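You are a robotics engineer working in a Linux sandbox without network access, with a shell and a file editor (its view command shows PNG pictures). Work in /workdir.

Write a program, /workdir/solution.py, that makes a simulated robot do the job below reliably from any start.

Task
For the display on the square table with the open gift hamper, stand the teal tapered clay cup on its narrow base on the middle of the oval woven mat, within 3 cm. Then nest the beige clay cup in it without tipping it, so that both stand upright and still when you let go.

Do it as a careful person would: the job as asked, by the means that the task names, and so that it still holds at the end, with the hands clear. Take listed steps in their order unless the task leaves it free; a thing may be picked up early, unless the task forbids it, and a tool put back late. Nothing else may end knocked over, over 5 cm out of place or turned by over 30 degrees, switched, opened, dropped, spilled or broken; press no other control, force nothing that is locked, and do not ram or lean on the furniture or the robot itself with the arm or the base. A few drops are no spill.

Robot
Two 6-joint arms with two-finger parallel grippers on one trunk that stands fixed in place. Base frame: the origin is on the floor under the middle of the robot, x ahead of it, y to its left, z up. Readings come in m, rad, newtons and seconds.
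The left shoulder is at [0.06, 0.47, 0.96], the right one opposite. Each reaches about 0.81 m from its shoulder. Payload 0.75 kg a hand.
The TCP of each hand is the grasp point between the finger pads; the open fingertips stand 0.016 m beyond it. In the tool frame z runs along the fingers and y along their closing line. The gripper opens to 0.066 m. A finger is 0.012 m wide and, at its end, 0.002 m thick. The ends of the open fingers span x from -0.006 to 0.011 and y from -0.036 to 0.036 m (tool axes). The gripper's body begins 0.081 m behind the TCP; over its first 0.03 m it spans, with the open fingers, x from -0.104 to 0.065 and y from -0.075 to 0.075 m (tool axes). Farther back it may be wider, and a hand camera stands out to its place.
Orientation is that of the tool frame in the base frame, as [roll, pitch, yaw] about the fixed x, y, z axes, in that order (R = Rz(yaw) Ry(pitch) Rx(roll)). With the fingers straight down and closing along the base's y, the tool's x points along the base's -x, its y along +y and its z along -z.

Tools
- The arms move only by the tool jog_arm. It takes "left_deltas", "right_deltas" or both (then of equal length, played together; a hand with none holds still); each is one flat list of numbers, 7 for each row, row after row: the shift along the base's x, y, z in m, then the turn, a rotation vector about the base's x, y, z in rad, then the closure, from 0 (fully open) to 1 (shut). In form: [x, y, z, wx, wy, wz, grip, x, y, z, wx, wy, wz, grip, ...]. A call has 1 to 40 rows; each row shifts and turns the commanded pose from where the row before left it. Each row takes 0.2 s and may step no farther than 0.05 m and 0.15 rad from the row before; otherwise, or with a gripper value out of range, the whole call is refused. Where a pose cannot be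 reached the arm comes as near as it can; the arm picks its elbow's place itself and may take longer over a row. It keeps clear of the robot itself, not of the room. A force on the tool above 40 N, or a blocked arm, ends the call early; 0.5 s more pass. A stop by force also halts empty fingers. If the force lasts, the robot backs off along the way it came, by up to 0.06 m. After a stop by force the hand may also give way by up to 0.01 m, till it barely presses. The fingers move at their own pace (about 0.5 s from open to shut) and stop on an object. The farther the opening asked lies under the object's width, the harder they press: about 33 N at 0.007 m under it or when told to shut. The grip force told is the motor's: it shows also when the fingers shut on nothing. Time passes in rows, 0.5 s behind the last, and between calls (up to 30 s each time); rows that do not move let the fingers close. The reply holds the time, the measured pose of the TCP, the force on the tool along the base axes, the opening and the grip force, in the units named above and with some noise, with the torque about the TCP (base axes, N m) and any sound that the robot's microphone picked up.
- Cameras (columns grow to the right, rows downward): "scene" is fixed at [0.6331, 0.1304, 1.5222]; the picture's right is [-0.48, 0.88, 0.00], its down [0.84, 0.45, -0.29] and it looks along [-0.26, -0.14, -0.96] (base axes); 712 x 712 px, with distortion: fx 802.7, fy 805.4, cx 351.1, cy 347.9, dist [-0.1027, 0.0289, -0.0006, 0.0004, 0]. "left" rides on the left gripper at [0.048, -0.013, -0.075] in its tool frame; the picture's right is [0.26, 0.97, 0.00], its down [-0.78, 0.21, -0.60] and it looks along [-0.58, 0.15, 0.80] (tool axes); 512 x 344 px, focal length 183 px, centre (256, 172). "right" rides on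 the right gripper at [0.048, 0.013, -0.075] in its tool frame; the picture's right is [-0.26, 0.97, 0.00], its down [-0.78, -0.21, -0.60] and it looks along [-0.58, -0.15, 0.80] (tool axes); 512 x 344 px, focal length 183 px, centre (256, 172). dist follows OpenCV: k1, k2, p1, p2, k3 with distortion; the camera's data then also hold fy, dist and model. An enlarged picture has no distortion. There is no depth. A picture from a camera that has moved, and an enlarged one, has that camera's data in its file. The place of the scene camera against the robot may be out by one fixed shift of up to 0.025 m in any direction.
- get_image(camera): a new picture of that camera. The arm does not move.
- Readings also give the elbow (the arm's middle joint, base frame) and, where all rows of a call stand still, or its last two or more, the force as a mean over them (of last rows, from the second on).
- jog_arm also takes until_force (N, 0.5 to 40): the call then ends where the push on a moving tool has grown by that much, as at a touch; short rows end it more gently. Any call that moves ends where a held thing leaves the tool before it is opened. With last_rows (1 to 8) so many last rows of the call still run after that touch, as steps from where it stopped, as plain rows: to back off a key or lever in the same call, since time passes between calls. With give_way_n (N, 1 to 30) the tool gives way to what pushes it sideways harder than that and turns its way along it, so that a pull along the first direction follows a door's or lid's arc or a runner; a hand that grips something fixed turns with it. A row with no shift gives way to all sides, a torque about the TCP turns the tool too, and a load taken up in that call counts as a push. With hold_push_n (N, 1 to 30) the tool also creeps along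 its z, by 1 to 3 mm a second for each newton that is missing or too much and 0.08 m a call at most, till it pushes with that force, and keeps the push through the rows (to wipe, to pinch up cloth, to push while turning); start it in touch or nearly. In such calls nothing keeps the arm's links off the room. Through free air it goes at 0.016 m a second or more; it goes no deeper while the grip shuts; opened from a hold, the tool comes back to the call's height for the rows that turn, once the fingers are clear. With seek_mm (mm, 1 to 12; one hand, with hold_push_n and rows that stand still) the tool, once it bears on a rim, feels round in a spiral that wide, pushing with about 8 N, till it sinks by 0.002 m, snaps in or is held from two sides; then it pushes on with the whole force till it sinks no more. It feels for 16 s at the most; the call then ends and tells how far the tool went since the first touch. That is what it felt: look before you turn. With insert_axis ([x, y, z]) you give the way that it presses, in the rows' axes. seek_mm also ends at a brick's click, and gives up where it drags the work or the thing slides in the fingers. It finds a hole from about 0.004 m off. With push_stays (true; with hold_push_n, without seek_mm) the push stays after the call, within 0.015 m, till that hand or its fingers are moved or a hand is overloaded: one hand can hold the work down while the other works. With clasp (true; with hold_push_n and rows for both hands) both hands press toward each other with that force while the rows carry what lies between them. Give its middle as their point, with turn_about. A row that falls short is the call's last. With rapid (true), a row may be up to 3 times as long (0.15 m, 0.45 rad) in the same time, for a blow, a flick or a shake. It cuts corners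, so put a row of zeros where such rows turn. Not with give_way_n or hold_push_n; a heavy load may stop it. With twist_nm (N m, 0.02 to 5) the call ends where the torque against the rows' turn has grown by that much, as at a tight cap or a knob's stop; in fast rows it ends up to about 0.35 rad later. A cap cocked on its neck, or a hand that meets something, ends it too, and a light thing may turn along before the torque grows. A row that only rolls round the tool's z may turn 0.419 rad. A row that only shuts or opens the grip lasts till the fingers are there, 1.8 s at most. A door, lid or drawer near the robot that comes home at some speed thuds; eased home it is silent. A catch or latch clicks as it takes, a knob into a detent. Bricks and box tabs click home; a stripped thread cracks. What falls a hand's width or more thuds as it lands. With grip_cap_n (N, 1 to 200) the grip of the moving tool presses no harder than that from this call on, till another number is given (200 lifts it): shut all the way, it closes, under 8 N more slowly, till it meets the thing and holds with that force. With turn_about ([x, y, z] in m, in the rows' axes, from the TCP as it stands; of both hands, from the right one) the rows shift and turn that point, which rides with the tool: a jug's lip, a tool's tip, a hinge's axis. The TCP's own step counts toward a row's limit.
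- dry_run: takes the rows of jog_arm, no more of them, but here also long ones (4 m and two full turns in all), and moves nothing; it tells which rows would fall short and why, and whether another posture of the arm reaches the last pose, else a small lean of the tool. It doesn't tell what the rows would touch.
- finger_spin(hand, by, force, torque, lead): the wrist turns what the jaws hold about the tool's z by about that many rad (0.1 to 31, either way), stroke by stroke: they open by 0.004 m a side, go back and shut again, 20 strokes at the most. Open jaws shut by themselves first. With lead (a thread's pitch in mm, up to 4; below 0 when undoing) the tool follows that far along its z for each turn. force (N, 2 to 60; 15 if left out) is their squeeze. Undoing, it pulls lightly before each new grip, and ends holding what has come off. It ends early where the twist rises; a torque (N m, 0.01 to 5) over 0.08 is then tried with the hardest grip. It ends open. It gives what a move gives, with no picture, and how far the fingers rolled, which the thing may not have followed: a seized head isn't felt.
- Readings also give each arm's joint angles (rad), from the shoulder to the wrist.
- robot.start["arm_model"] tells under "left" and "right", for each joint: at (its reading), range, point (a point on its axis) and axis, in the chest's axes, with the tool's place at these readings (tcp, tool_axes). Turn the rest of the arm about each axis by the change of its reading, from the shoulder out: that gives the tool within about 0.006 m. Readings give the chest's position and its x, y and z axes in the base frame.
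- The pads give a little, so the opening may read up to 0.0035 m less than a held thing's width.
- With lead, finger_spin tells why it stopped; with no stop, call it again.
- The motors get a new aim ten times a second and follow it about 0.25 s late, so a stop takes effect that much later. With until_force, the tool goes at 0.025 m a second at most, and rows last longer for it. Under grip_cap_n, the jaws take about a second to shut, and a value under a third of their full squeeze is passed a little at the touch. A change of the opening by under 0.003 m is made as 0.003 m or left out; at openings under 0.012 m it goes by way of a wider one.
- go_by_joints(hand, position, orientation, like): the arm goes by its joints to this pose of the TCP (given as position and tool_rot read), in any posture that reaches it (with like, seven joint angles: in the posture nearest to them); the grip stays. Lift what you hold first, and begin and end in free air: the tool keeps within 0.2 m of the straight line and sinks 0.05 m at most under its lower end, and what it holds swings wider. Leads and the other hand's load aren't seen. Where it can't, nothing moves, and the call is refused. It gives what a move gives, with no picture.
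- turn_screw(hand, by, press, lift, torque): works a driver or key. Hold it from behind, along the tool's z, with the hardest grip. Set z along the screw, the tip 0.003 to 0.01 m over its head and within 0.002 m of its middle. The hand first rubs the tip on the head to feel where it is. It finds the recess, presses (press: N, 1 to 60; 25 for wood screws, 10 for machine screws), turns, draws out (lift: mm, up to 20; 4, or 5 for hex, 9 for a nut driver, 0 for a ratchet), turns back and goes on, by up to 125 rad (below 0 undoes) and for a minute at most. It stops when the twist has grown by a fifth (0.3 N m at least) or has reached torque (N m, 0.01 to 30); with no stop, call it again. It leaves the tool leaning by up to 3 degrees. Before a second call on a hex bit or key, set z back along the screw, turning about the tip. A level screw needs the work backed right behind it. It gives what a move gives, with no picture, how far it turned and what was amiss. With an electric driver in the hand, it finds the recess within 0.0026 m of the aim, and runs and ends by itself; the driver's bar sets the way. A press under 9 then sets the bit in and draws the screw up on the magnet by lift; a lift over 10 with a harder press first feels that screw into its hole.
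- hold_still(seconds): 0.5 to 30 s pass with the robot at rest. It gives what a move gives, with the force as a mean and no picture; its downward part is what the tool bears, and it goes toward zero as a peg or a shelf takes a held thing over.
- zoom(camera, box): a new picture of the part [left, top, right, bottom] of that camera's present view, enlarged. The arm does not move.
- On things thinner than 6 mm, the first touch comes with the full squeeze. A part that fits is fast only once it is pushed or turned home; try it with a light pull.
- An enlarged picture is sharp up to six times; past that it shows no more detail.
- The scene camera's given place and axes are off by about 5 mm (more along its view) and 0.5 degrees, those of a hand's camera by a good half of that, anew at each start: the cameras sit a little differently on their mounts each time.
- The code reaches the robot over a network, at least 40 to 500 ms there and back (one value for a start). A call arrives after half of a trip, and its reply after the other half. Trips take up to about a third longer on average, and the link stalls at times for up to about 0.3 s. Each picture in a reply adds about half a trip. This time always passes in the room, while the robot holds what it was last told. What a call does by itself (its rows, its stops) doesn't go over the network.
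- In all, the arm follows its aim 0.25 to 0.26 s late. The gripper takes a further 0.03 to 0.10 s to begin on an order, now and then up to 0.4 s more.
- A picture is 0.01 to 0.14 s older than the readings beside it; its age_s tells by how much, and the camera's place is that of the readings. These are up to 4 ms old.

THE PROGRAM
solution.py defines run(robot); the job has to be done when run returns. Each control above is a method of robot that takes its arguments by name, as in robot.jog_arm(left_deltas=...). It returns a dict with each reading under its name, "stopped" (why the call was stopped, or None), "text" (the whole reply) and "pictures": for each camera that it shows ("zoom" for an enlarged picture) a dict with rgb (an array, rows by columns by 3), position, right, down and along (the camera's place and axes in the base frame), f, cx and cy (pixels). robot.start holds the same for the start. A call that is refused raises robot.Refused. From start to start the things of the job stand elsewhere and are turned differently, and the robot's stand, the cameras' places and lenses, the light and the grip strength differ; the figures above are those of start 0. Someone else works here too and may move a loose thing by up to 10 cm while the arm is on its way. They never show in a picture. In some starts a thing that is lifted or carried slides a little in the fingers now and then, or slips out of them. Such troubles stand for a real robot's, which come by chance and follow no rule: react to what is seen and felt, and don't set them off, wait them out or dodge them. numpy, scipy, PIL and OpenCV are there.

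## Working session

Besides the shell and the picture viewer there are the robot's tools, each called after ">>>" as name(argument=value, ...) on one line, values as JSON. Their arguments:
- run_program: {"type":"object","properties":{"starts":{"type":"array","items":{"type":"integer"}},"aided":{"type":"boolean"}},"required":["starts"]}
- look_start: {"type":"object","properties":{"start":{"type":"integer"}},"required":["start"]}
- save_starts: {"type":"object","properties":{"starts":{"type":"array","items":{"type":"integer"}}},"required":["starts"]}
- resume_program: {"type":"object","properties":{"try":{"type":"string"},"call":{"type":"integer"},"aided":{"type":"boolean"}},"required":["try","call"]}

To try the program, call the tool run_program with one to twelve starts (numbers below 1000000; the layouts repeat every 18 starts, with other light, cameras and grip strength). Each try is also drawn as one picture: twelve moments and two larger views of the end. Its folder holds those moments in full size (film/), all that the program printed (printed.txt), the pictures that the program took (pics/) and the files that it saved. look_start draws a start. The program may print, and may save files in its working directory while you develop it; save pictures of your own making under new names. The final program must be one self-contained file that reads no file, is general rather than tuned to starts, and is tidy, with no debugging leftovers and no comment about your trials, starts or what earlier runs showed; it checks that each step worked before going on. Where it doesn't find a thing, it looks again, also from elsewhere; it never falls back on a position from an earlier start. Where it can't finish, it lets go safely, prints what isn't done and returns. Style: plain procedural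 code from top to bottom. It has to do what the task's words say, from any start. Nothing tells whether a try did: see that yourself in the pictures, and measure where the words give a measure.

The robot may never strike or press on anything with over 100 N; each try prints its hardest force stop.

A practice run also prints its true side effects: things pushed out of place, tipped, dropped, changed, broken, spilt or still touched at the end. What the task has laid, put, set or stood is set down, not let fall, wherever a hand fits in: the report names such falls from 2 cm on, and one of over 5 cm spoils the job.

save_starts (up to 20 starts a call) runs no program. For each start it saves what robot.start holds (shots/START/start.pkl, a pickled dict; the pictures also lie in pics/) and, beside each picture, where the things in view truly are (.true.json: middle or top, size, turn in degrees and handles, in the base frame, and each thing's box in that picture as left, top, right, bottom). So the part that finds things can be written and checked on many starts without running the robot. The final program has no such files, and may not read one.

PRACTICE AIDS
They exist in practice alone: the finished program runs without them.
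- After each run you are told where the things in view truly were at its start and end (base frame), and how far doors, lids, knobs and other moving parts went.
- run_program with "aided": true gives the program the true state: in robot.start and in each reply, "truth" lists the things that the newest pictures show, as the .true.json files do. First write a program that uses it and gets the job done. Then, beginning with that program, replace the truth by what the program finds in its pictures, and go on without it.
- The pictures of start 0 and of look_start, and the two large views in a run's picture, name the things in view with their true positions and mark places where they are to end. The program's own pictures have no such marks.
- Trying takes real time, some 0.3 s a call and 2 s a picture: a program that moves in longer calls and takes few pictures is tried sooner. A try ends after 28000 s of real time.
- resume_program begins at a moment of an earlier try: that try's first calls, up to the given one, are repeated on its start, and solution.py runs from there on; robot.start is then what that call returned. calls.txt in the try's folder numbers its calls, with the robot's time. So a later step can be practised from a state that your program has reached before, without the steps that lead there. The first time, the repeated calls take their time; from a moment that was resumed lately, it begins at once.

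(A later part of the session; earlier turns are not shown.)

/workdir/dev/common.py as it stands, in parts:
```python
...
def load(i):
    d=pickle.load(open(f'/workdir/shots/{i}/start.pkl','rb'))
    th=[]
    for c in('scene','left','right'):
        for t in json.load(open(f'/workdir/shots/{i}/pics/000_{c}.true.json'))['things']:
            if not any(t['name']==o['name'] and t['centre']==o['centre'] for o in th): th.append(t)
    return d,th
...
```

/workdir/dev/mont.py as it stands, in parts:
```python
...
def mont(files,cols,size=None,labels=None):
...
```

```bash
cd /workdir; ls; ls src dev runs; cat src/a_head.py; cat src/b_see.py
```

```text
dev
pics
runs
shots
solution.py
src
start0
view
dev:
build.sh
common.py
mont.py
sol.py
t_scene.py

runs:
002_start0

src:
a_head.py
b_see.py
"""Stand the teal clay cup on the middle of the woven mat, then nest the beige cup in it."""
import cv2
import numpy as np
from scipy.ndimage import map_coordinates
from scipy.spatial.transform import Rotation

HANDS = ("left", "right")
UP = np.array([0.0, 0.0, 1.0])

# Sizes of the furniture and the things, in m.
TABLE_TOP = 0.62
TABLE_REACH = 0.42  # no part of the table lies farther from the hamper
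MAT_HALF = (0.154, 0.088)
MAT_THICK = 0.006
CUP_HEIGHT = 0.081
RIM_RADIUS = 0.038
MOUTH_RADIUS = 0.0348
WALL_RADIUS = 0.034
WALL_LEAN = np.radians(5)
CUP_OVAL = np.array([1.026, 0.974, 1.0])
CUP_RINGS = ((0.021, -0.081), (0.032, -0.0415), (0.0355, -0.004))  # radius, height from the rim
CUP_FLOOR = (0.0185, -0.075)
NEST_RISE = 0.036
HOLDER_RADIUS = 0.045
STICK_HEIGHT = 0.168
STICK_SWAY = 0.022
CARTON_HALF = (0.0275, 0.013, 0.1175)
HAMPER_HALF = (0.145, 0.1, 0.0525)

# Middle and spread of each colour in log(red / green) and log(green / blue).
COLOURS = {
    "teal": ((-0.70, 0.02), (0.42, 0.22)),
    "beige": ((0.22, 0.40), (0.12, 0.16)),
    "white": ((0.03, 0.13), (0.11, 0.11)),
    "green": ((-0.17, 0.45), (0.19, 0.24)),
    "red": ((0.82, 0.52), (0.20, 0.22)),
    "woven": ((0.46, 0.52), (0.20, 0.24)),
    "olive": ((0.19, 0.64), (0.10, 0.17)),
    "ochre": ((0.45, 1.25), (0.30, 0.45)),
}


# ---------------------------------------------------------------- geometry

def unit(v):
    return v / np.maximum(np.linalg.norm(v, axis=-1, keepdims=True), 1e-9)


def turned(vector):
    """Rotation matrices of rotation vectors."""
    vector = np.asarray(vector, float)
    return Rotation.from_rotvec(vector.reshape(-1, 3)).as_matrix().reshape(vector.shape + (3,))


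def turn_between(a, b):
    """Rotation vector that takes the axes a to the axes b."""
    return Rotation.from_matrix(b @ a.T).as_rotvec()


def righting(axis):
    """Rotation vector that makes a nearly upright axis vertical."""
    across = np.cross(axis, UP)
    return unit(across) * np.arctan2(np.linalg.norm(across), axis[2])


def ring(radius, height, count):
    angle = np.linspace(0, 2 * np.pi, count, endpoint=False)
    return np.c_[radius * np.cos(angle), radius * np.sin(angle), np.full(count, height)]


def lattice(*axes):
    return np.stack(np.meshgrid(*axes, indexing="ij"), -1).reshape(-1, len(axes))


def level_distance(a, b):
    return np.linalg.norm((a - b)[..., :2], axis=-1)


def climb(score, start, spread, rounds=10, count=160):
    """Best parameters near start, by cross-entropy search; score takes many rows at once."""
    rng = np.random.default_rng(0)
    mean, cover = np.zeros(len(start)), np.eye(len(start))
    for _ in range(rounds):
        tries = rng.multivariate_normal(mean, cover, count)
        best = tries[np.argsort(-score(start + tries * spread))[:count // 8]]
        cover = 0.35 * cover + 0.65 * (best - mean).T @ (best - mean) / len(best)
        mean = best.mean(0)
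    found = start + mean * spread
    return found, score(found[None])[0]


# ---------------------------------------------------------------- pictures

def project(view, points):
    rel = points - view["position"]
    depth = np.maximum(rel @ view["along"], 1e-3)
    x, y = rel @ view["right"] / depth, rel @ view["down"] / depth
    if view.get("dist") is not None:
        k1, k2, p1, p2, k3 = view["dist"]
        r = x * x + y * y
        gain = 1 + r * (k1 + r * (k2 + r * k3))
        x, y = (x * gain + 2 * p1 * x * y + p2 * (r + 2 * x * x),
                y * gain + 2 * p2 * x * y + p1 * (r + 2 * y * y))
    pixels = np.stack([view["cx"] + view["f"] * x, view["cy"] + view.get("fy", view["f"]) * y], -1)
    return np.clip(pixels - 0.5, -9000, 9000)


def on_plane(view, pixels, height):
    """Points at a height that the pixels look at."""
    lens = np.array([[view["f"], 0, view["cx"]], [0, view.get("fy", view["f"]), view["cy"]], [0, 0, 1.0]])
    flat = cv2.undistortPoints(np.array(pixels, float).reshape(-1, 1, 2) + 0.5, lens, view.get("dist"))[:, 0]
    rays = flat[:, :1] * view["right"] + flat[:, 1:] * view["down"] + view["along"]
    return view["position"] + rays * (height - view["position"][2]) / np.minimum(rays[:, 2:], -1e-3)


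def sample(field, pixels):
    return map_coordinates(field, [pixels[..., 1], pixels[..., 0]], order=1)


def blurred(field, sigma):
    return cv2.GaussianBlur(field.astype(np.float32), (0, 0), sigma)


def hide(view, points):
    """Leave out the part of a picture that the convex body of these points covers."""
    hull = cv2.convexHull(project(view, points).round().astype(np.int32))
    cv2.fillConvexPoly(view["free"], hull, 0.0)
    cv2.polylines(view["free"], [hull], True, 0.0, 5)


def prepare(picture):
    """A picture with its colour ratios, its edges at two scales and a mask of what may be used."""
    view = dict(picture)
    rgb = np.asarray(picture["rgb"], np.float32)
    soft = blurred(rgb, 1.0) + 4
    view["ratios"] = np.log(soft[..., :2] / soft[..., 1:])
    view["bright"] = soft.mean(2)
    view["free"] = np.ones(rgb.shape[:2], np.float32)
    view["edges"] = []
    for sigma in (2.0, 0.9):
        lifted = blurred(np.sqrt(rgb / 255), sigma)
        gx, gy = np.gradient(lifted, axis=1), np.gradient(lifted, axis=0)
        size = np.sqrt((gx * gx + gy * gy).sum(2)) + 1e-6
        scale = size * (np.sqrt(blurred(size * size, 3 * sigma)) + 0.012 / sigma)
        view["edges"].append(((gy * gy - gx * gx).sum(2) / scale, -2 * (gx * gy).sum(2) / scale))
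    return view


def likeness(view, colour):
    """Per pixel, from 0 to 1, how well it matches a colour."""
    middle, spread = COLOURS[colour]
    off = (((view["ratios"] - middle) / spread) ** 2).sum(2)
    return view["free"] / (1 + off ** 3)


def edge_match(view, scale, starts, ends):
    """How strongly the picture shows an edge along each short line in space."""
    a, b = project(view, starts), project(view, ends)
    middle, (dx, dy) = (a + b) / 2, np.moveaxis(unit(b - a), -1, 0)
    even, odd = view["edges"][scale]
    match = sample(even, middle) * (dx * dx - dy * dy) + sample(odd, middle) * 2 * dx * dy
    return match * sample(view["free"], middle)


# ---------------------------------------------------------------- cups in pictures
# A cup is a dict: "rim" is the middle of its rim, "axes" has its long way as x and its axis as z.

def upright(rim, spin=0.0):
    return {"rim": np.array(rim, float), "axes": turned(UP * spin)}


def cup_points(cup, local):
    return cup["rim"] + (local * CUP_OVAL) @ cup["axes"].T


def cup_body(cup, count=24):
    return cup_points(cup, np.vstack([ring(r, h, count) for r, h in CUP_RINGS + ((RIM_RADIUS, 0),)]))


def cup_lines(view, cup):
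    """The lines of a cup that a camera sees, in the cup's axes: starts, ends and weights."""
    def within(local, radius):
        outline = project(view, cup_points(cup, ring(radius, 0, 32))).astype(np.float32)
        return np.array([cv2.pointPolygonTest(outline, (float(u), float(v)), False) > 0
                         for u, v in project(view, cup_points(cup, local))])

    parts = [(loop, np.roll(loop, -1, 0), weight) for loop, weight in
             ((ring(RIM_RADIUS, 0, 56), 1.0), (ring(MOUTH_RADIUS, 0, 40), 0.6))]
    floor = ring(*CUP_FLOOR, 24)
    seen = within(floor, MOUTH_RADIUS - 0.002)
    parts.append((floor[seen], np.roll(floor, -1, 0)[seen], 0.5))
    body = np.vstack([ring(r, h, 36) for r, h in CUP_RINGS])
    hull = body[cv2.convexHull(project(view, cup_points(cup, body)).astype(np.float32), returnPoints=False)[:, 0]]
    for a, b in zip(hull, np.roll(hull, -1, 0)):
        steps = np.linspace(a, b, 2 + int(np.linalg.norm(b - a) / 0.006))
        seen = ~within((steps[1:] + steps[:-1]) / 2, RIM_RADIUS + 0.002)
        parts.append((steps[:-1][seen], steps[1:][seen], 0.6))
    weights = np.concatenate([np.full(len(a), weight) for a, _, weight in parts])
    return (np.vstack([p[0] for p in parts]) * CUP_OVAL, np.vstack([p[1] for p in parts]) * CUP_OVAL,
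            weights / weights.sum())


def fit_cup(view, colour, guess, shift, tilt, spin):
    """Fit a cup's lines to a picture; shift, tilt and spin tell how far off the guess may be."""
    doubt = np.r_[np.broadcast_to(shift, 3), tilt, tilt, spin]
    found = np.zeros(6)

    def posed(x):
        return guess["rim"] + x[..., :3], turned(x[..., 3:] * [1, 1, 0]) @ guess["axes"] @ turned(x[..., 3:] * UP)

    for scale, spread in ((0, np.minimum(doubt, [0.004, 0.004, 0.005, 0.06, 0.06, 0.8])),
                          (1, np.minimum(doubt, [0.001, 0.001, 0.002, 0.03, 0.03, 0.5]))):
        starts, ends, weights = cup_lines(view, dict(zip(("rim", "axes"), posed(found))))

        def score(x):
            rim, axes = posed(x)
            a, b = (rim[:, None] + p @ axes.transpose(0, 2, 1) for p in (starts, ends))
            return edge_match(view, scale, a, b) @ weights - 0.008 * ((x / doubt) ** 2).sum(1)

        found, value = climb(score, found, spread, rounds=14, count=200)
    cup = dict(zip(("rim", "axes"), posed(found)), value=value)
    rim = cup_points(cup, ring(RIM_RADIUS, 0, 56))
    lip = project(view, cup_points(cup, np.vstack([ring(0.0362, 0, 56), ring(0.032, 0, 56)])))
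    cup["seen"] = sample(view["free"], project(view, rim)).mean()
    cup["sharp"] = edge_match(view, 1, rim, np.roll(rim, -1, 0)).mean() / max(cup["seen"], 0.01)
    cup["tint"] = sample(likeness(view, colour), lip).sum() / max(sample(view["free"], lip).sum(), 1)
    return cup


def convincing(cup):
    return cup["seen"] > 0.25 and cup["sharp"] > 0.4 and cup["tint"] > 0.3


def round_places(view, tint, radius, places, count):
    """Those of the places, a few apart, that look most like the middle of a tinted, level circle."""
    edge = ring(radius, 0, 28)
    inside = np.vstack([ring(radius * 0.93, 0, 14), ring(radius * 0.75, 0, 10)])
    colour = sample(tint, project(view, places[:, None] + inside)).mean(1)
    keep = np.argsort(-colour)[:6000]
    places = places[keep]
    match = edge_match(view, 0, places[:, None] + edge, places[:, None] + np.roll(edge, -1, 0)).mean(1)
    value = np.maximum(match, 0) * (0.15 + colour[keep])
    best = []
    for _ in range(count):
        k = np.argmax(value)
        best.append((places[k], value[k]))
        value = np.where(np.linalg.norm(places - places[k], axis=1) < 0.009, -1, value)
    return best


def spot_cup(view, colour, guess, reach, tilt=0.07, spin=0.3, rise=0.012):
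    """Search a picture for a cup within reach of a guess. None where it isn't there."""
    steps = np.arange(-reach, reach + 1e-6, 0.002 if reach < 0.05 else 0.003)
    places = guess["rim"] + lattice(steps, steps, np.linspace(-rise, rise, 1 + 2 * int(rise / 0.006)))
    fits = [fit_cup(view, colour, dict(guess, rim=place), [0.01, 0.01, rise], tilt, spin)
            for place, _ in round_places(view, likeness(view, colour), RIM_RADIUS - 0.001, places, 3)]
    return max(filter(convincing, fits), key=lambda cup: cup["value"], default=None)


# ---------------------------------------------------------------- the display in the scene picture
# The other things are [x, y, turn] on the table.

def placed(pose, points):
    pose = np.asarray(pose)
    foot = np.stack([pose[..., 0], pose[..., 1], np.full(pose.shape[:-1], TABLE_TOP)], -1)
    return foot[..., None, :] + points @ np.swapaxes(turned(pose[..., 2:] * UP), -1, -2)


def table_places(view, height, step, hamper=None):
    """Places at a height all over a picture or, given the hamper, on the table round it."""
    rows, columns = view["free"].shape
    corners = on_plane(view, lattice([0, columns], [0, rows]), height)
    low, high = np.maximum(corners.min(0), -1.0), np.minimum(corners.max(0), 1.0)
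    places = lattice(np.arange(low[0], high[0], step), np.arange(low[1], high[1], step), [height])
    return places if hamper is None else places[level_distance(places, hamper) < TABLE_REACH]


def fit_thing(view, field, groups, places, turns, outline=None):
    """Pose at which weighted groups of points gather most of a field and an outline lies on edges."""
    if not len(places):
        return None, 0.0
    points = np.vstack([group for group, _ in groups])
    weights = np.concatenate([np.full(len(group), weight / len(group)) for group, weight in groups])
    pixel = (view["position"][2] - TABLE_TOP) / view["f"]
    coarse, fine = blurred(field, 0.005 / pixel), blurred(field, 0.002 / pixel)
    poses = np.vstack([np.c_[places[:, :2], np.full(len(places), turn)] for turn in turns])

    def score(x, source, scale):
        value = sample(source, project(view, placed(x, points))) @ weights
        if outline is None:
            return value
        line = placed(x, outline)
        return value + 0.5 * edge_match(view, scale, line[:, :-1], line[:, 1:]).mean(1)

    value = np.concatenate([score(part, coarse, 0) for part in np.array_split(poses, 1 + len(poses) // 1000)])
    fits = []
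    for _ in range(6):
        k = np.argmax(value)
        pose, _ = climb(lambda x: score(x, coarse, 0), poses[k], np.array([0.008, 0.008, 0.12]), 5, 100)
        fits.append(climb(lambda x: score(x, fine, 1), pose, np.array([0.002, 0.002, 0.02]), 5, 100))
        value[(level_distance(poses, poses[k]) < 0.025) & (np.cos(poses[:, 2] - poses[k, 2]) > 0.9)] = -9
    return max(fits, key=lambda fit: fit[1])


def frame_line(half_x, half_y, height, count):
    """Points along a level rectangle, from its back left corner by way of the front."""
    corners = np.array([[-1, 1, 1], [-1, -1, 1], [1, -1, 1], [1, 1, 1], [-1, 1, 1]]) * [half_x, half_y, height]
    return np.vstack([np.linspace(a, b, count, endpoint=False) for a, b in zip(corners, corners[1:])] + [corners[:1]])


def hamper_lid():
    lid = lattice(np.linspace(-0.13, 0.13, 6), [0.0], np.linspace(0.13, 0.28, 4))
    lid[:, 1] = 0.05 + 0.23 * lid[:, 2]
    return lid


def find_hamper(view):
    """The red box by its rim, its opening and the lid that leans at its back."""
    red = likeness(view, "red")
    solid = cv2.morphologyEx((red > 0.5).astype(np.uint8), cv2.MORPH_OPEN, np.ones((5, 5)))
    count, _, stats, middles = cv2.connectedComponentsWithStats(solid)
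    if count < 2:
        return None
    x, y, z = HAMPER_HALF
    near = on_plane(view, middles[1 + np.argmax(stats[1:, cv2.CC_STAT_AREA])], TABLE_TOP + 3 * z)[0]
    places = table_places(view, TABLE_TOP, 0.012)
    rim = frame_line(x - 0.003, y - 0.003, 2 * z, 12)[4:33]
    opening = lattice(np.linspace(-0.11, 0.11, 6), [-0.082, -0.07, -0.04], [2 * z])
    before = lattice(np.linspace(-0.11, 0.11, 6), [-y - 0.015, -y - 0.04], [0.0])
    pose, value = fit_thing(view, cv2.dilate(red, np.ones((3, 3))),
                            ((rim, 1.0), (opening, -0.8), (before, -0.8), (hamper_lid(), 0.4)),
                            places[level_distance(places, near) < 0.2], np.arange(0, 2 * np.pi, np.pi / 24), rim)
    return pose if value > 0.6 else None


def find_mat(view, hamper):
    shade = np.log(view["bright"])
    weave = np.clip(blurred(np.abs(shade - blurred(shade, 2.5)), 3) / 0.03 - 0.5, 0, 1)
    woven = likeness(view, "woven")
    field = woven * (1.5 * weave - 0.5) - np.maximum(likeness(view, "olive"), likeness(view, "ochre")) * (1 - woven)
    oval = ring(1, 1, 40) * [*MAT_HALF, MAT_THICK]
    outward = unit(oval / np.square([*MAT_HALF, np.inf]))
    middle = np.vstack([oval[::2] * [0.3, 0.3, 1], oval[::2] * [0.65, 0.65, 1]])
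    places = table_places(view, TABLE_TOP, 0.012, hamper)
    pose, value = fit_thing(view, field, ((middle, 0.3), (oval - 0.004 * outward, 0.35), (oval + 0.004 * outward, -0.35)),
                            places[sample(blurred(field, 25), project(view, places)) > 0],
                            np.arange(0, np.pi, np.pi / 16))
    return pose if value > 0.35 else None


def find_carton(view, hamper):
    """The tall green incense box that stands on the table."""
    green = likeness(view, "green")
    x, y, z = CARTON_HALF
    top, body = (lattice(np.linspace(-x, x, 4) * 0.8, [-0.6 * y, 0.6 * y], heights)
                 for heights in ([2 * z], np.linspace(0.01, 1.7 * z, 6)))
    places = table_places(view, TABLE_TOP + 2 * z, 0.005, hamper)
    pose, value = fit_thing(view, green, ((top, 0.6), (body, 0.4)), places[sample(green, project(view, places)) > 0.5],
                            np.arange(0, np.pi, np.pi / 10), frame_line(x, y, 2 * z, 5))
    return pose if value > 0.8 else None


def find_holder(view, hamper):
    """The white dish that holds the incense stick."""
    tint = likeness(view, "white") * np.clip(view["bright"] / 60 - 1, 0, 1)
    (place, value), = round_places(view, tint, HOLDER_RADIUS, table_places(view, TABLE_TOP + 0.015, 0.003, hamper), 1)
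    return np.r_[place[:2], 0.0] if value > 0.3 else None


def hide_hamper(view, hamper):
    x, y, z = HAMPER_HALF
    hide(view, placed(hamper, np.vstack([lattice([-x, x], [-y, y], [0, 2 * z]), hamper_lid()])))
```

```bash
cd /workdir; cat dev/build.sh dev/common.py dev/mont.py dev/t_scene.py; cat solution.py; ls runs/002_start0 runs/002_start0/pics; cat runs/002_start0/calls.txt | head -60
```

```text
#!/bin/bash
cd /workdir; cat src/[a-y]_*.py > dev/sol.py
if [ "$1" = final ]; then cp dev/sol.py solution.py; elif [ -n "$1" ]; then cat dev/sol.py $1 > solution.py; fi
import json,pickle,cv2,numpy as np,sys
sys.path.insert(0,'/workdir/dev')
from mont import mont
def load(i):
    d=pickle.load(open(f'/workdir/shots/{i}/start.pkl','rb'))
    th=[]
    for c in('scene','left','right'):
        for t in json.load(open(f'/workdir/shots/{i}/pics/000_{c}.true.json'))['things']:
            if not any(t['name']==o['name'] and t['centre']==o['centre'] for o in th): th.append(t)
    return d,th
def proj(p,P):
    P=np.atleast_2d(P)-p['position']
    x=P@p['right']/(P@p['along']); y=P@p['down']/(P@p['along'])
    if 'dist' in p:
        k1,k2,p1,p2,k3=p['dist']; r=x*x+y*y; g=1+k1*r+k2*r*r+k3*r**3
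        x,y=x*g+2*p1*x*y+p2*(r+2*x*x), y*g+p1*(r+2*y*y)+2*p2*x*y
    return np.c_[p['cx']+p['f']*x,p['cy']+p.get('fy',p['f'])*y]
def circ(c,r,n=60):
    a=np.linspace(0,2*np.pi,n,endpoint=False)
    return np.c_[c[0]+r*np.cos(a),c[1]+r*np.sin(a),np.full(n,c[2])]
from scipy.spatial.transform import Rotation as Rot
from scipy.optimize import least_squares
def thing_pts(t):
    c=np.array(t['centre']); s=np.array(t['size'])/2; n=t['name']
    if t['tilt']>3: return None
    a=np.linspace(0,2*np.pi,48,endpoint=False); e=np.c_[np.cos(a),np.sin(a)]
    def ring(k,z): return np.c_[e*s[:2]*k,np.full(48,z)]
    if n=='clay cup': L=np.vstack([ring(1,s[2]),ring(.88,-0.0),ring(.6,-s[2])])
    elif n in('incense box','hamper box','hamper insert','display table'): L=np.array([[x,y,z] for x in(-1,1) for y in(-1,1) for z in(-1,1)])*s
    elif 'jar' in n: L=np.vstack([ring(.95,s[2]),ring(1,0),ring(1,-s[2])])
    elif n=='oval woven mat': L=np.vstack([ring(1,s[2]),ring(1,-s[2])])
    elif n=='incense holder': L=np.vstack([ring(1,-s[2]),ring(1,-s[2]+0.01)])
    else: return None
    return c+Rot.from_euler('z',t['yaw'],degrees=True).apply(L)
def moved(p,x):
    R=Rot.from_rotvec(x[3:]); q=dict(p); q['position']=np.array(p['position'])+x[:3]
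    for k in('right','down','along'): q[k]=R.apply(np.array(p[k]))
    return q
def true_cam(p,things,verbose=False):
    T=[(thing_pts(t),np.array(t['box'],float),t['name']) for t in things if 'box' in t]
    T=[(P,b,n) for P,b,n in T if P is not None and ((P-p['position'])@p['along']).min()>0.03 and np.abs(b).max()<900]
    def res(x):
        q=moved(p,x); o=[]
        for P,b,n in T:
            u=proj(q,P); o.append(np.r_[u.min(0),u.max(0)]-b)
        return np.r_[np.concatenate(o),x[:3]/0.03,x[3:]/0.3]
    s=least_squares(res,np.zeros(6),x_scale=0.01); s=least_squares(res,s.x,loss='cauchy',f_scale=1,x_scale=0.01)
    r=res(s.x)[:-6]
    if verbose:
        for (P,b,n),e in zip(T,r.reshape(-1,4)): print('    ',n,b,e.round(1))
    return s.x,np.median(np.abs(r)),len(T)
import os
STARTS=sorted(int(x) for x in os.listdir('/workdir/shots'))
def scene_true(i):
    f=f'/workdir/shots/{i}/cam.pkl'; d,th=load(i)
    if not os.path.exists(f):
        x,e,n=true_cam(d['pictures']['scene'],json.load(open(f'/workdir/shots/{i}/pics/000_scene.true.json'))['things']); pickle.dump(x,open(f,'wb'))
    return d,th,moved(d['pictures']['scene'],pickle.load(open(f,'rb')))
def named(th):
    m=[t for t in th if t['name']=='oval woven mat'][0]; a=np.radians(m['yaw']+180); u=np.array([np.cos(a),np.sin(a),0]); v=np.array([u[1],-u[0],0]); c=np.array(m['centre'])*[1,1,0]
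    cups=sorted([t for t in th if t['name']=='clay cup'],key=lambda t:-(np.array(t['centre'])-c)@u)
    W=lambda a,b,z:c+a*u+b*v+[0,0,z]
    return dict(teal=cups[0],beige=cups[1],mat=m,W=W,yaw=m['yaw'])
import sys,cv2,numpy as np
def mont(files,cols,size=None,labels=None):
    ims=[cv2.imread(f) if isinstance(f,str) else f for f in files]
    if size: ims=[cv2.resize(i,size,interpolation=cv2.INTER_AREA) for i in ims]
    if labels:
        ims=[i.copy() for i in ims]
        for i,l in zip(ims,labels): cv2.putText(i,str(l),(5,20),0,0.6,(0,255,255),2)
    while len(ims)%cols: ims.append(np.zeros_like(ims[0]))
    return np.vstack([np.hstack(ims[i:i+cols]) for i in range(0,len(ims),cols)])
from common import *
import sol as S, time
np.set_printoptions(suppress=True,linewidth=200,precision=1)
ft=S.fit_thing; VAL=[]
def ft2(*a):
    r=ft(*a); VAL.append(r[1]); return r
S.fit_thing=ft2
L=[int(x) for x in sys.argv[1:]] or STARTS
for i in L:
    d,th,p=scene_true(i); N=named(th); W=N['W']; t0=time.time()
    v=S.prepare(p); o=[]
    def err(pose,c,yaw,per):
        if pose is None: return '   none   '
        return '%4.0f mm %3.0f'%(1000*np.linalg.norm(pose[:2]-c[:2]),(np.degrees(pose[2])-yaw+per/2)%per-per/2)
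    h=S.find_hamper(v); o.append('hamper '+err(h,W(.15,.19,0),N['yaw']+33,360))
    if h is not None: S.hide_hamper(v,h)
    m=S.find_mat(v,h); o.append('mat '+err(m,W(0,0,0),N['yaw'],180))
    c=S.find_carton(v,h); o.append('carton '+err(c,W(-.093,.247,0),N['yaw']-8,180))
    c=S.find_holder(v,h); o.append('holder '+err(c,W(-.106,.027,0),0,1))
    for col in('teal','beige'):
        b=S.round_places(v,S.likeness(v,col),0.037,S.table_places(v,0.701,0.003,h),6)
        ds=[np.linalg.norm(q[:2]-N[col]['centre'][:2]) for q,_ in b]
        other=max([val for (q,val),dd in zip(b,ds) if dd>0.03]+[0])
        o.append('%s %3.0f %.2f/%.2f'%(col,1000*ds[0],b[0][1],other))
    print(i,' | '.join(o),'%.1fs'%(time.time()-t0),['%.2f'%x for x in VAL[-3:]],flush=True)
import numpy as np, pickle, time
from scipy.spatial.transform import Rotation as Rot
LOG=[]
def pose(r,h): return np.array(r[h+'_position']), Rot.from_euler('xyz',r[h+'_tool_rot'])
def run(robot):
    r=robot.start
    cmd={h:pose(r,h) for h in('left','right')}
    def rec(tag,r):
        LOG.append((tag,r)); print(tag,list(r.get('pictures',{}).keys()),r['stopped'],r.get('clock'))
    def go(h,p,R,g=0,**k):
        p0,R0=cmd[h]; d=np.array(p)-p0; w=(R*R0.inv()).as_rotvec()
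        n=int(max(np.linalg.norm(d)/0.03,np.linalg.norm(w)/0.12))+1
        rows=(list(d/n)+list(w/n)+[g])*n
        r=robot.jog_arm(**{h+'_deltas':[float(x) for x in rows]},**k); cmd[h]=(np.array(p),R)
        q,S=pose(r,h); print('  err',(q-p).round(4),np.degrees((S*R.inv()).as_rotvec()).round(2),r[h+'_contact_force'],r[h+'_joint angles'])
        rec('go',r); return r
    def pic(c):
        r=robot.get_image(camera=c); rec(c,r); return r
    def zoom(c,b):
        r=robot.zoom(camera=c,box=b); rec('zoom '+c,r); return r
    zoom('scene',[350,510,470,630]); zoom('scene',[107,270,227,390])
    down=Rot.from_matrix([[-1,0,0],[0,1,0],[0,0,-1]])
    def ori(yaw,tilt): return Rot.from_euler('z',yaw,degrees=True)*Rot.from_euler('y',-tilt,degrees=True)*down
    r=go('left',cmd['left'][0],cmd['left'][1]); print(r['text'])
    r=go('left',cmd['left'][0],cmd['left'][1])
    go('left',[0.52,0.22,0.85],ori(-30,10)); pic('left')
    go('left',[0.54,0.21,0.78],ori(-30,10)); pic('left'); pic('scene')
    go('left',[0.56,0.20,0.74],ori(-30,10)); pic('left')
    r=robot.hold_still(seconds=1); print(r['text'])
    zoom('left',[128,86,384,258])
    go('left',[0.56,0.20,0.74],ori(-30,10),1); pic('left')
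    go('left',[0.50,0.25,0.76],ori(-30,25),0)
    go('left',[0.50,0.25,0.68],ori(-35,35),0); pic('left'); zoom('left',[128,86,384,258]); pic('scene')
    go('left',[0.50,0.25,0.65],ori(-35,50),0); pic('left'); zoom('left',[128,86,384,258]); pic('scene')
    go('left',[0.45,0.25,0.85],ori(-30,10),0)
    go('right',[0.42,-0.22,0.88],ori(40,10)); pic('right')
    go('right',[0.43,-0.22,0.78],ori(40,20)); pic('right'); zoom('right',[128,86,384,258]); pic('scene')
    go('right',[0.40,-0.25,0.70],ori(40,35)); pic('right'); zoom('right',[128,86,384,258]); pic('scene')
    pickle.dump(LOG,open('log.pkl','wb'))
runs/002_start0:
calls.txt
film
film.png
log.pkl
pics
printed.txt
solution.py

runs/002_start0/pics:
000_left.json
000_left.png
000_right.json
000_right.png
000_scene.json
000_scene.png
001_zoom.json
001_zoom.png
002_zoom.json
002_zoom.png
006_left.json
006_left.png
009_left.json
009_left.png
010_scene.json
010_scene.png
012_left.json
012_left.png
014_zoom.json
014_zoom.png
016_left.json
016_left.png
020_left.json
020_left.png
021_zoom.json
021_zoom.png
022_scene.json
022_scene.png
024_left.json
024_left.png
025_zoom.json
025_zoom.png
026_scene.json
026_scene.png
029_right.json
029_right.png
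032_right.json
032_right.png
033_zoom.json
033_zoom.png
034_scene.json
034_scene.png
036_right.json
036_right.png
037_zoom.json
037_zoom.png
038_scene.json
038_scene.png
1 0.1 s zoom
2 0.3 s zoom
3 1.2 s jog_arm
4 2.0 s jog_arm
5 3.6 s jog_arm
6 3.8 s get_image
7 5.0 s jog_arm
8 5.2 s get_image
9 5.3 s get_image
10 6.5 s jog_arm
11 6.6 s get_image
12 8.3 s hold_still
13 8.4 s zoom
14 9.7 s jog_arm
15 9.8 s get_image
16 11.1 s jog_arm
17 13.0 s jog_arm
18 13.2 s get_image
19 13.3 s zoom
20 13.5 s get_image
21 14.8 s jog_arm
22 14.9 s get_image
23 15.1 s zoom
24 15.3 s get_image
25 16.9 s jog_arm
26 18.8 s jog_arm
27 18.9 s get_image
28 20.4 s jog_arm
29 20.5 s get_image
30 20.7 s zoom
31 20.9 s get_image
32 22.1 s jog_arm
33 22.2 s get_image
34 22.4 s zoom
35 22.6 s get_image
```

View /workdir/start0/pics/000_scene.png

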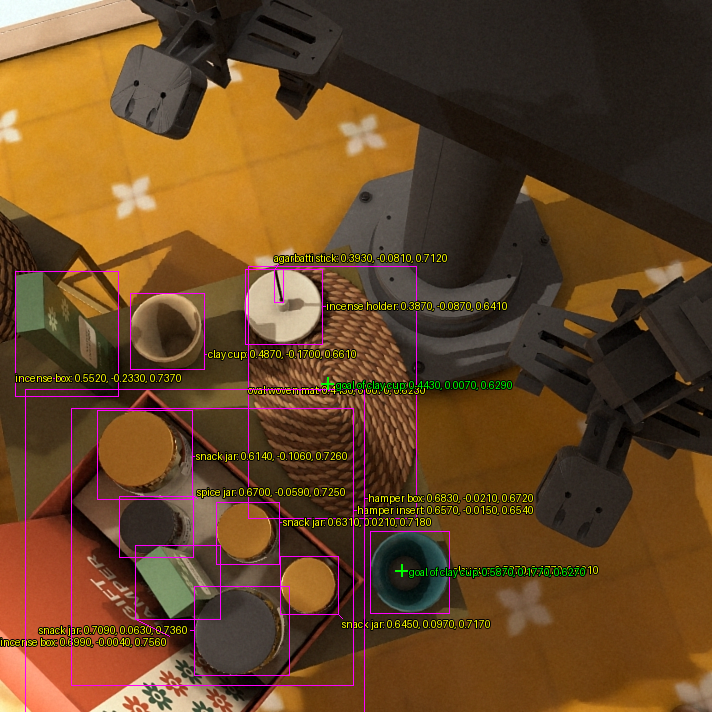

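```bash
cd /workdir; python -c "
import sys; sys.path.insert(0,'dev')
from mont import mont
import cv2
fs=['006_left','009_left','012_left','016_left','020_left','024_left','029_right','032_right','036_right']
cv2.imwrite('view/h.png',mont(['runs/002_start0/pics/%s.png'%f for f in fs],3,labels=fs))
"; cat runs/002_start0/printed.txt; python -c "
import pickle
d=pickle.load(open('/workdir/shots/0/start.pkl','rb'))
print(d.keys()); print(d['arm_model']); print(d['text'])"
```

```text
zoom scene ['zoom'] None None
zoom scene ['zoom'] None None
  err [ 0.0001 -0.0001  0.0001] [0. 0. 0.] [-2.5, 0.9, -0.8] [0.588, 0.351, 0.0, 1.566, 0.002, 1.236, 0.586]
go [] None 1.2
clock: 1.2
left_position: [0.4251, 0.2263, 0.92]
left_tool_rot: [3.137, -0.01, -3.142]
left_contact_force: [-2.5, 0.9, -0.8]
left_mean force: [-2.46, 1.71, -1.46]
left_torque: [-0.15, -0.22, 0.03]
left_grip_width: 0.066
left_grasp_force: 0.0
left_joint angles: [0.588, 0.351, 0.0, 1.566, 0.002, 1.236, 0.586]
left_elbow: [0.1919, 0.382, 1.2211]
right_position: [0.3369, -0.1089, 0.9744]
right_tool_rot: [-3.131, -0.007, -3.141]
right_contact_force: [-2.0, -5.0, -1.3]
right_mean force: [-2.82, -3.87, -1.99]
right_torque: [0.16, -0.21, 0.03]
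right_grip_width: 0.066
right_grasp_force: 0.0
right_joint angles: [0.916, 0.36, 0.0, 1.365, 0.0, 1.431, 0.915]
right_elbow: [0.158, -0.3422, 1.22]
left joints allow a turn about the tool's z of: [3.491, -2.443]
chest position: [-0.0002, -0.0002, 0.96]
chest axes: [[1.0, 0.0, 0.0], [0.0, 1.0, 0.0], [0.0, 0.0, 1.0]]
  err [ 0.0001 -0.0001  0.0001] [0. 0. 0.] [-2.1, 2.1, -1.7] [0.588, 0.351, 0.0, 1.566, 0.002, 1.237, 0.586]
go [] None 2.0
  err [-0.0041 -0.0002  0.0037] [-0.18  0.54  0.04] [-15.3, 8.0, 1.5] [0.497, 0.583, 0.0, 1.424, 0.014, 0.967, -0.033]
go [] None 3.6
left ['left'] None None
  err [-0.0057  0.0022  0.0036] [-0.26  0.52 -0.08] [-16.2, 9.0, 5.7] [0.492, 0.761, 0.0, 1.356, 0.017, 0.857, -0.042]
go [] None 5.0
left ['left'] None None
scene ['scene'] None None
  err [-0.0045  0.001   0.0017] [-0.26  0.52 -0.08] [-18.8, 9.2, 5.7] [0.492, 0.918, 0.0, 1.203, 0.017, 0.853, -0.042]
go [] None 6.5
left ['left'] None None
clock: 8.3
left_position: [0.5566, 0.2003, 0.7417]
left_tool_rot: [-3.133, 0.173, 2.618]
left_contact_force: [-16.9, 8.7, 6.0]
left_mean force: [-17.68, 9.0, 5.97]
left_torque: [0.19, 0.25, -0.03]
left_grip_width: 0.066
left_grasp_force: 0.1
left_joint angles: [0.492, 0.92, 0.0, 1.197, 0.017, 0.853, -0.042]
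left_elbow: [0.3021, 0.3401, 1.0939]
right_position: [0.337, -0.1087, 0.9746]
right_tool_rot: [-3.131, -0.007, -3.141]
right_contact_force: [-1.3, -2.0, -1.1]
right_mean force: [-1.81, -2.44, -1.11]
right_torque: [0.07, -0.16, 0.04]
right_grip_width: 0.066
right_grasp_force: 0.1
right_joint angles: [0.916, 0.36, 0.0, 1.363, 0.0, 1.431, 0.915]
right_elbow: [0.158, -0.3422, 1.22]
chest position: [-0.0002, -0.0002, 0.96]
chest axes: [[1.0, 0.0, 0.0], [0.0, 1.0, 0.0], [0.0, 0.0, 1.0]]
zoom left ['zoom'] None None
  err [-0.0031  0.      0.0017] [-0.38  0.32 -0.08] [-19.4, 9.0, 5.7] [0.492, 0.922, 0.0, 1.196, 0.019, 0.853, -0.044]
go [] None 9.7
left ['left'] None None
  err [-0.0051  0.0012 -0.013 ] [ 0.2   1.96 -0.59] [13.7, -7.3, -9.1] [0.447, 0.628, 0.0, 1.854, 0.18, 0.264, -0.25]
go [] None 11.1
  err [-0.0009 -0.0012  0.0055] [-0.49 -0.16 -0.55] [3.5, -3.2, 4.6] [0.417, 0.812, 0.0, 1.92, 2.583, 0.23, -2.758]
go [] None 13.0
left ['left'] None None
zoom left ['zoom'] None None
scene ['scene'] None None
  err [ 0.     -0.002   0.0075] [-0.68 -0.04 -0.63] [4.7, -2.9, 4.9] [0.394, 0.976, 0.0, 1.963, 2.855, 0.684, -3.056]
go [] None 14.8
left ['left'] None None
zoom left ['zoom'] None None
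scene ['scene'] None None
  err [ 0.02    0.0036 -0.1208] [-12.29 -16.91  -2.71] [10.1, -4.4, -13.3] [0.447, 0.63, 0.0, 2.035, 2.105, 0.105, -2.204]
go [] None 16.9
  err [-0.0028  0.0008 -0.0023] [-0.01  1.38 -0.06] [11.6, 7.7, 0.9] [0.599, 0.309, 0.0, 1.796, 0.04, 0.885, -0.122]
go [] None 18.8
right ['right'] None None
  err [-0.0013  0.0017  0.0092] [0.9  0.24 0.39] [3.5, 2.8, 5.1] [0.572, 0.447, 0.0, 1.99, 0.171, 0.36, -0.281]
go [] None 20.4
right ['right'] None None
zoom right ['zoom'] None None
scene ['scene'] None None
  err [0.0174 0.0208 0.056 ] [-4.87  6.75  1.28] [2.3, 0.7, 2.9] [0.553, 0.496, 0.0, 2.133, 0.998, 0.103, -1.14]
go [] None 22.1
right ['right'] None None
zoom right ['zoom'] None None
scene ['scene'] None None
dict_keys(['stopped', 'text', 'clock', 'left_position', 'left_tool_rot', 'left_contact_force', 'left_torque', 'left_grip_width', 'left_grasp_force', 'left_joint angles', 'left_elbow', 'right_position', 'right_tool_rot', 'right_contact_force', 'right_torque', 'right_grip_width', 'right_grasp_force', 'right_joint angles', 'right_elbow', 'chest position', 'chest axes', 'pictures', 'arm_model'])
{'left': {'at': [0.58783, 0.35029, 0.0, 1.56661, 0.00157, 1.23622, 0.58608], 'range': [[-3.05433, 3.05433], [-1.81514, 1.22173], [0.0, 0.0], [0.03491, 3.10669], [-3.05433, 3.05433], [-1.8326, 2.19911], [-3.05433, 3.05433]], 'point': [[0.06, 0.47, -0.0481], [0.06, 0.47, 0.0], [0.06, 0.47, 0.0], [0.1922, 0.3819, 0.2613], [0.3488, 0.2776, 0.1935], [0.4271, 0.2254, 0.1595], [0.426, 0.2259, 0.0548]], 'axis': [[0.0, 0.0, -1.0], [0.5545, 0.8322, 0.0], [0.0, 0.0, 0.0], [0.5545, 0.8322, 0.0], [-0.7828, 0.5216, 0.3393], [0.5541, 0.8325, -0.0015], [0.0105, -0.0052, 0.9999]], 'slides': [False, False, False, False, False, False, False], 'tcp': [0.425, 0.2264, -0.0402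], 'tool_axes': [[-1.0, 0.0004, 0.0098], [0.0005, 1.0, 0.0052], [-0.0097, 0.0052, -0.9999]]}, 'right': {'at': [0.91665, 0.35884, 0.0, 1.36555, 0.00035, 1.43065, 0.91508], 'range': [[-3.05433, 3.05433], [-1.81514, 1.22173], [0.0, 0.0], [0.03491, 3.10669], [-3.05433, 3.05433], [-1.8326, 2.19911], [-3.05433, 3.05433]], 'point': [[0.06, -0.47, -0.048], [0.06, -0.47, 0.0], [0.06, -0.47, 0.0], [0.1581, -0.3421, 0.26], [0.2783, -0.1853, 0.2293], [0.3385, -0.1069, 0.214], [0.3376, -0.108, 0.1093]], 'axis': [[0.0, 0.0, 1.0], [-0.7935, 0.6085, 0.0], [0.0, 0.0, 0.0], [-0.7935, 0.6085, 0.0], [0.6013, 0.7842, -0.1531], [-0.7935, 0.6086, 0.0003], [-0.0085, -0.0105, -0.9999]], 'slides': [False, False, False, False, False, False, False], 'tcp': [0.3368, -0.109, 0.0143], 'tool_axes': [[-1.0, -0.0007, 0.0077], [-0.0008, 0.9999, -0.0105], [-0.0077, -0.0105, -0.9999]]}}
clock: 0.0
left_position: [0.425, 0.2264, 0.9199]
left_tool_rot: [3.137, -0.01, -3.142]
left_contact_force: [-0.5, 0.6, 0.6]
left_torque: [-0.01, 0.02, -0.04]
left_grip_width: 0.066
left_grasp_force: 0.1
left_joint angles: [0.588, 0.351, 0.0, 1.567, 0.002, 1.236, 0.586]
left_elbow: [0.1919, 0.382, 1.2211]
right_position: [0.337, -0.1089, 0.9743]
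right_tool_rot: [-3.131, -0.007, -3.14]
right_contact_force: [-0.2, -0.3, -0.3]
right_torque: [-0.06, -0.01, 0.01]
right_grip_width: 0.066
right_grasp_force: 0.0
right_joint angles: [0.916, 0.36, 0.0, 1.365, 0.0, 1.431, 0.915]
right_elbow: [0.158, -0.3422, 1.22]
chest position: [-0.0002, -0.0002, 0.96]
chest axes: [[1.0, 0.0002, 0.0], [-0.0002, 1.0, 0.0], [0.0, 0.0, 1.0]]
```

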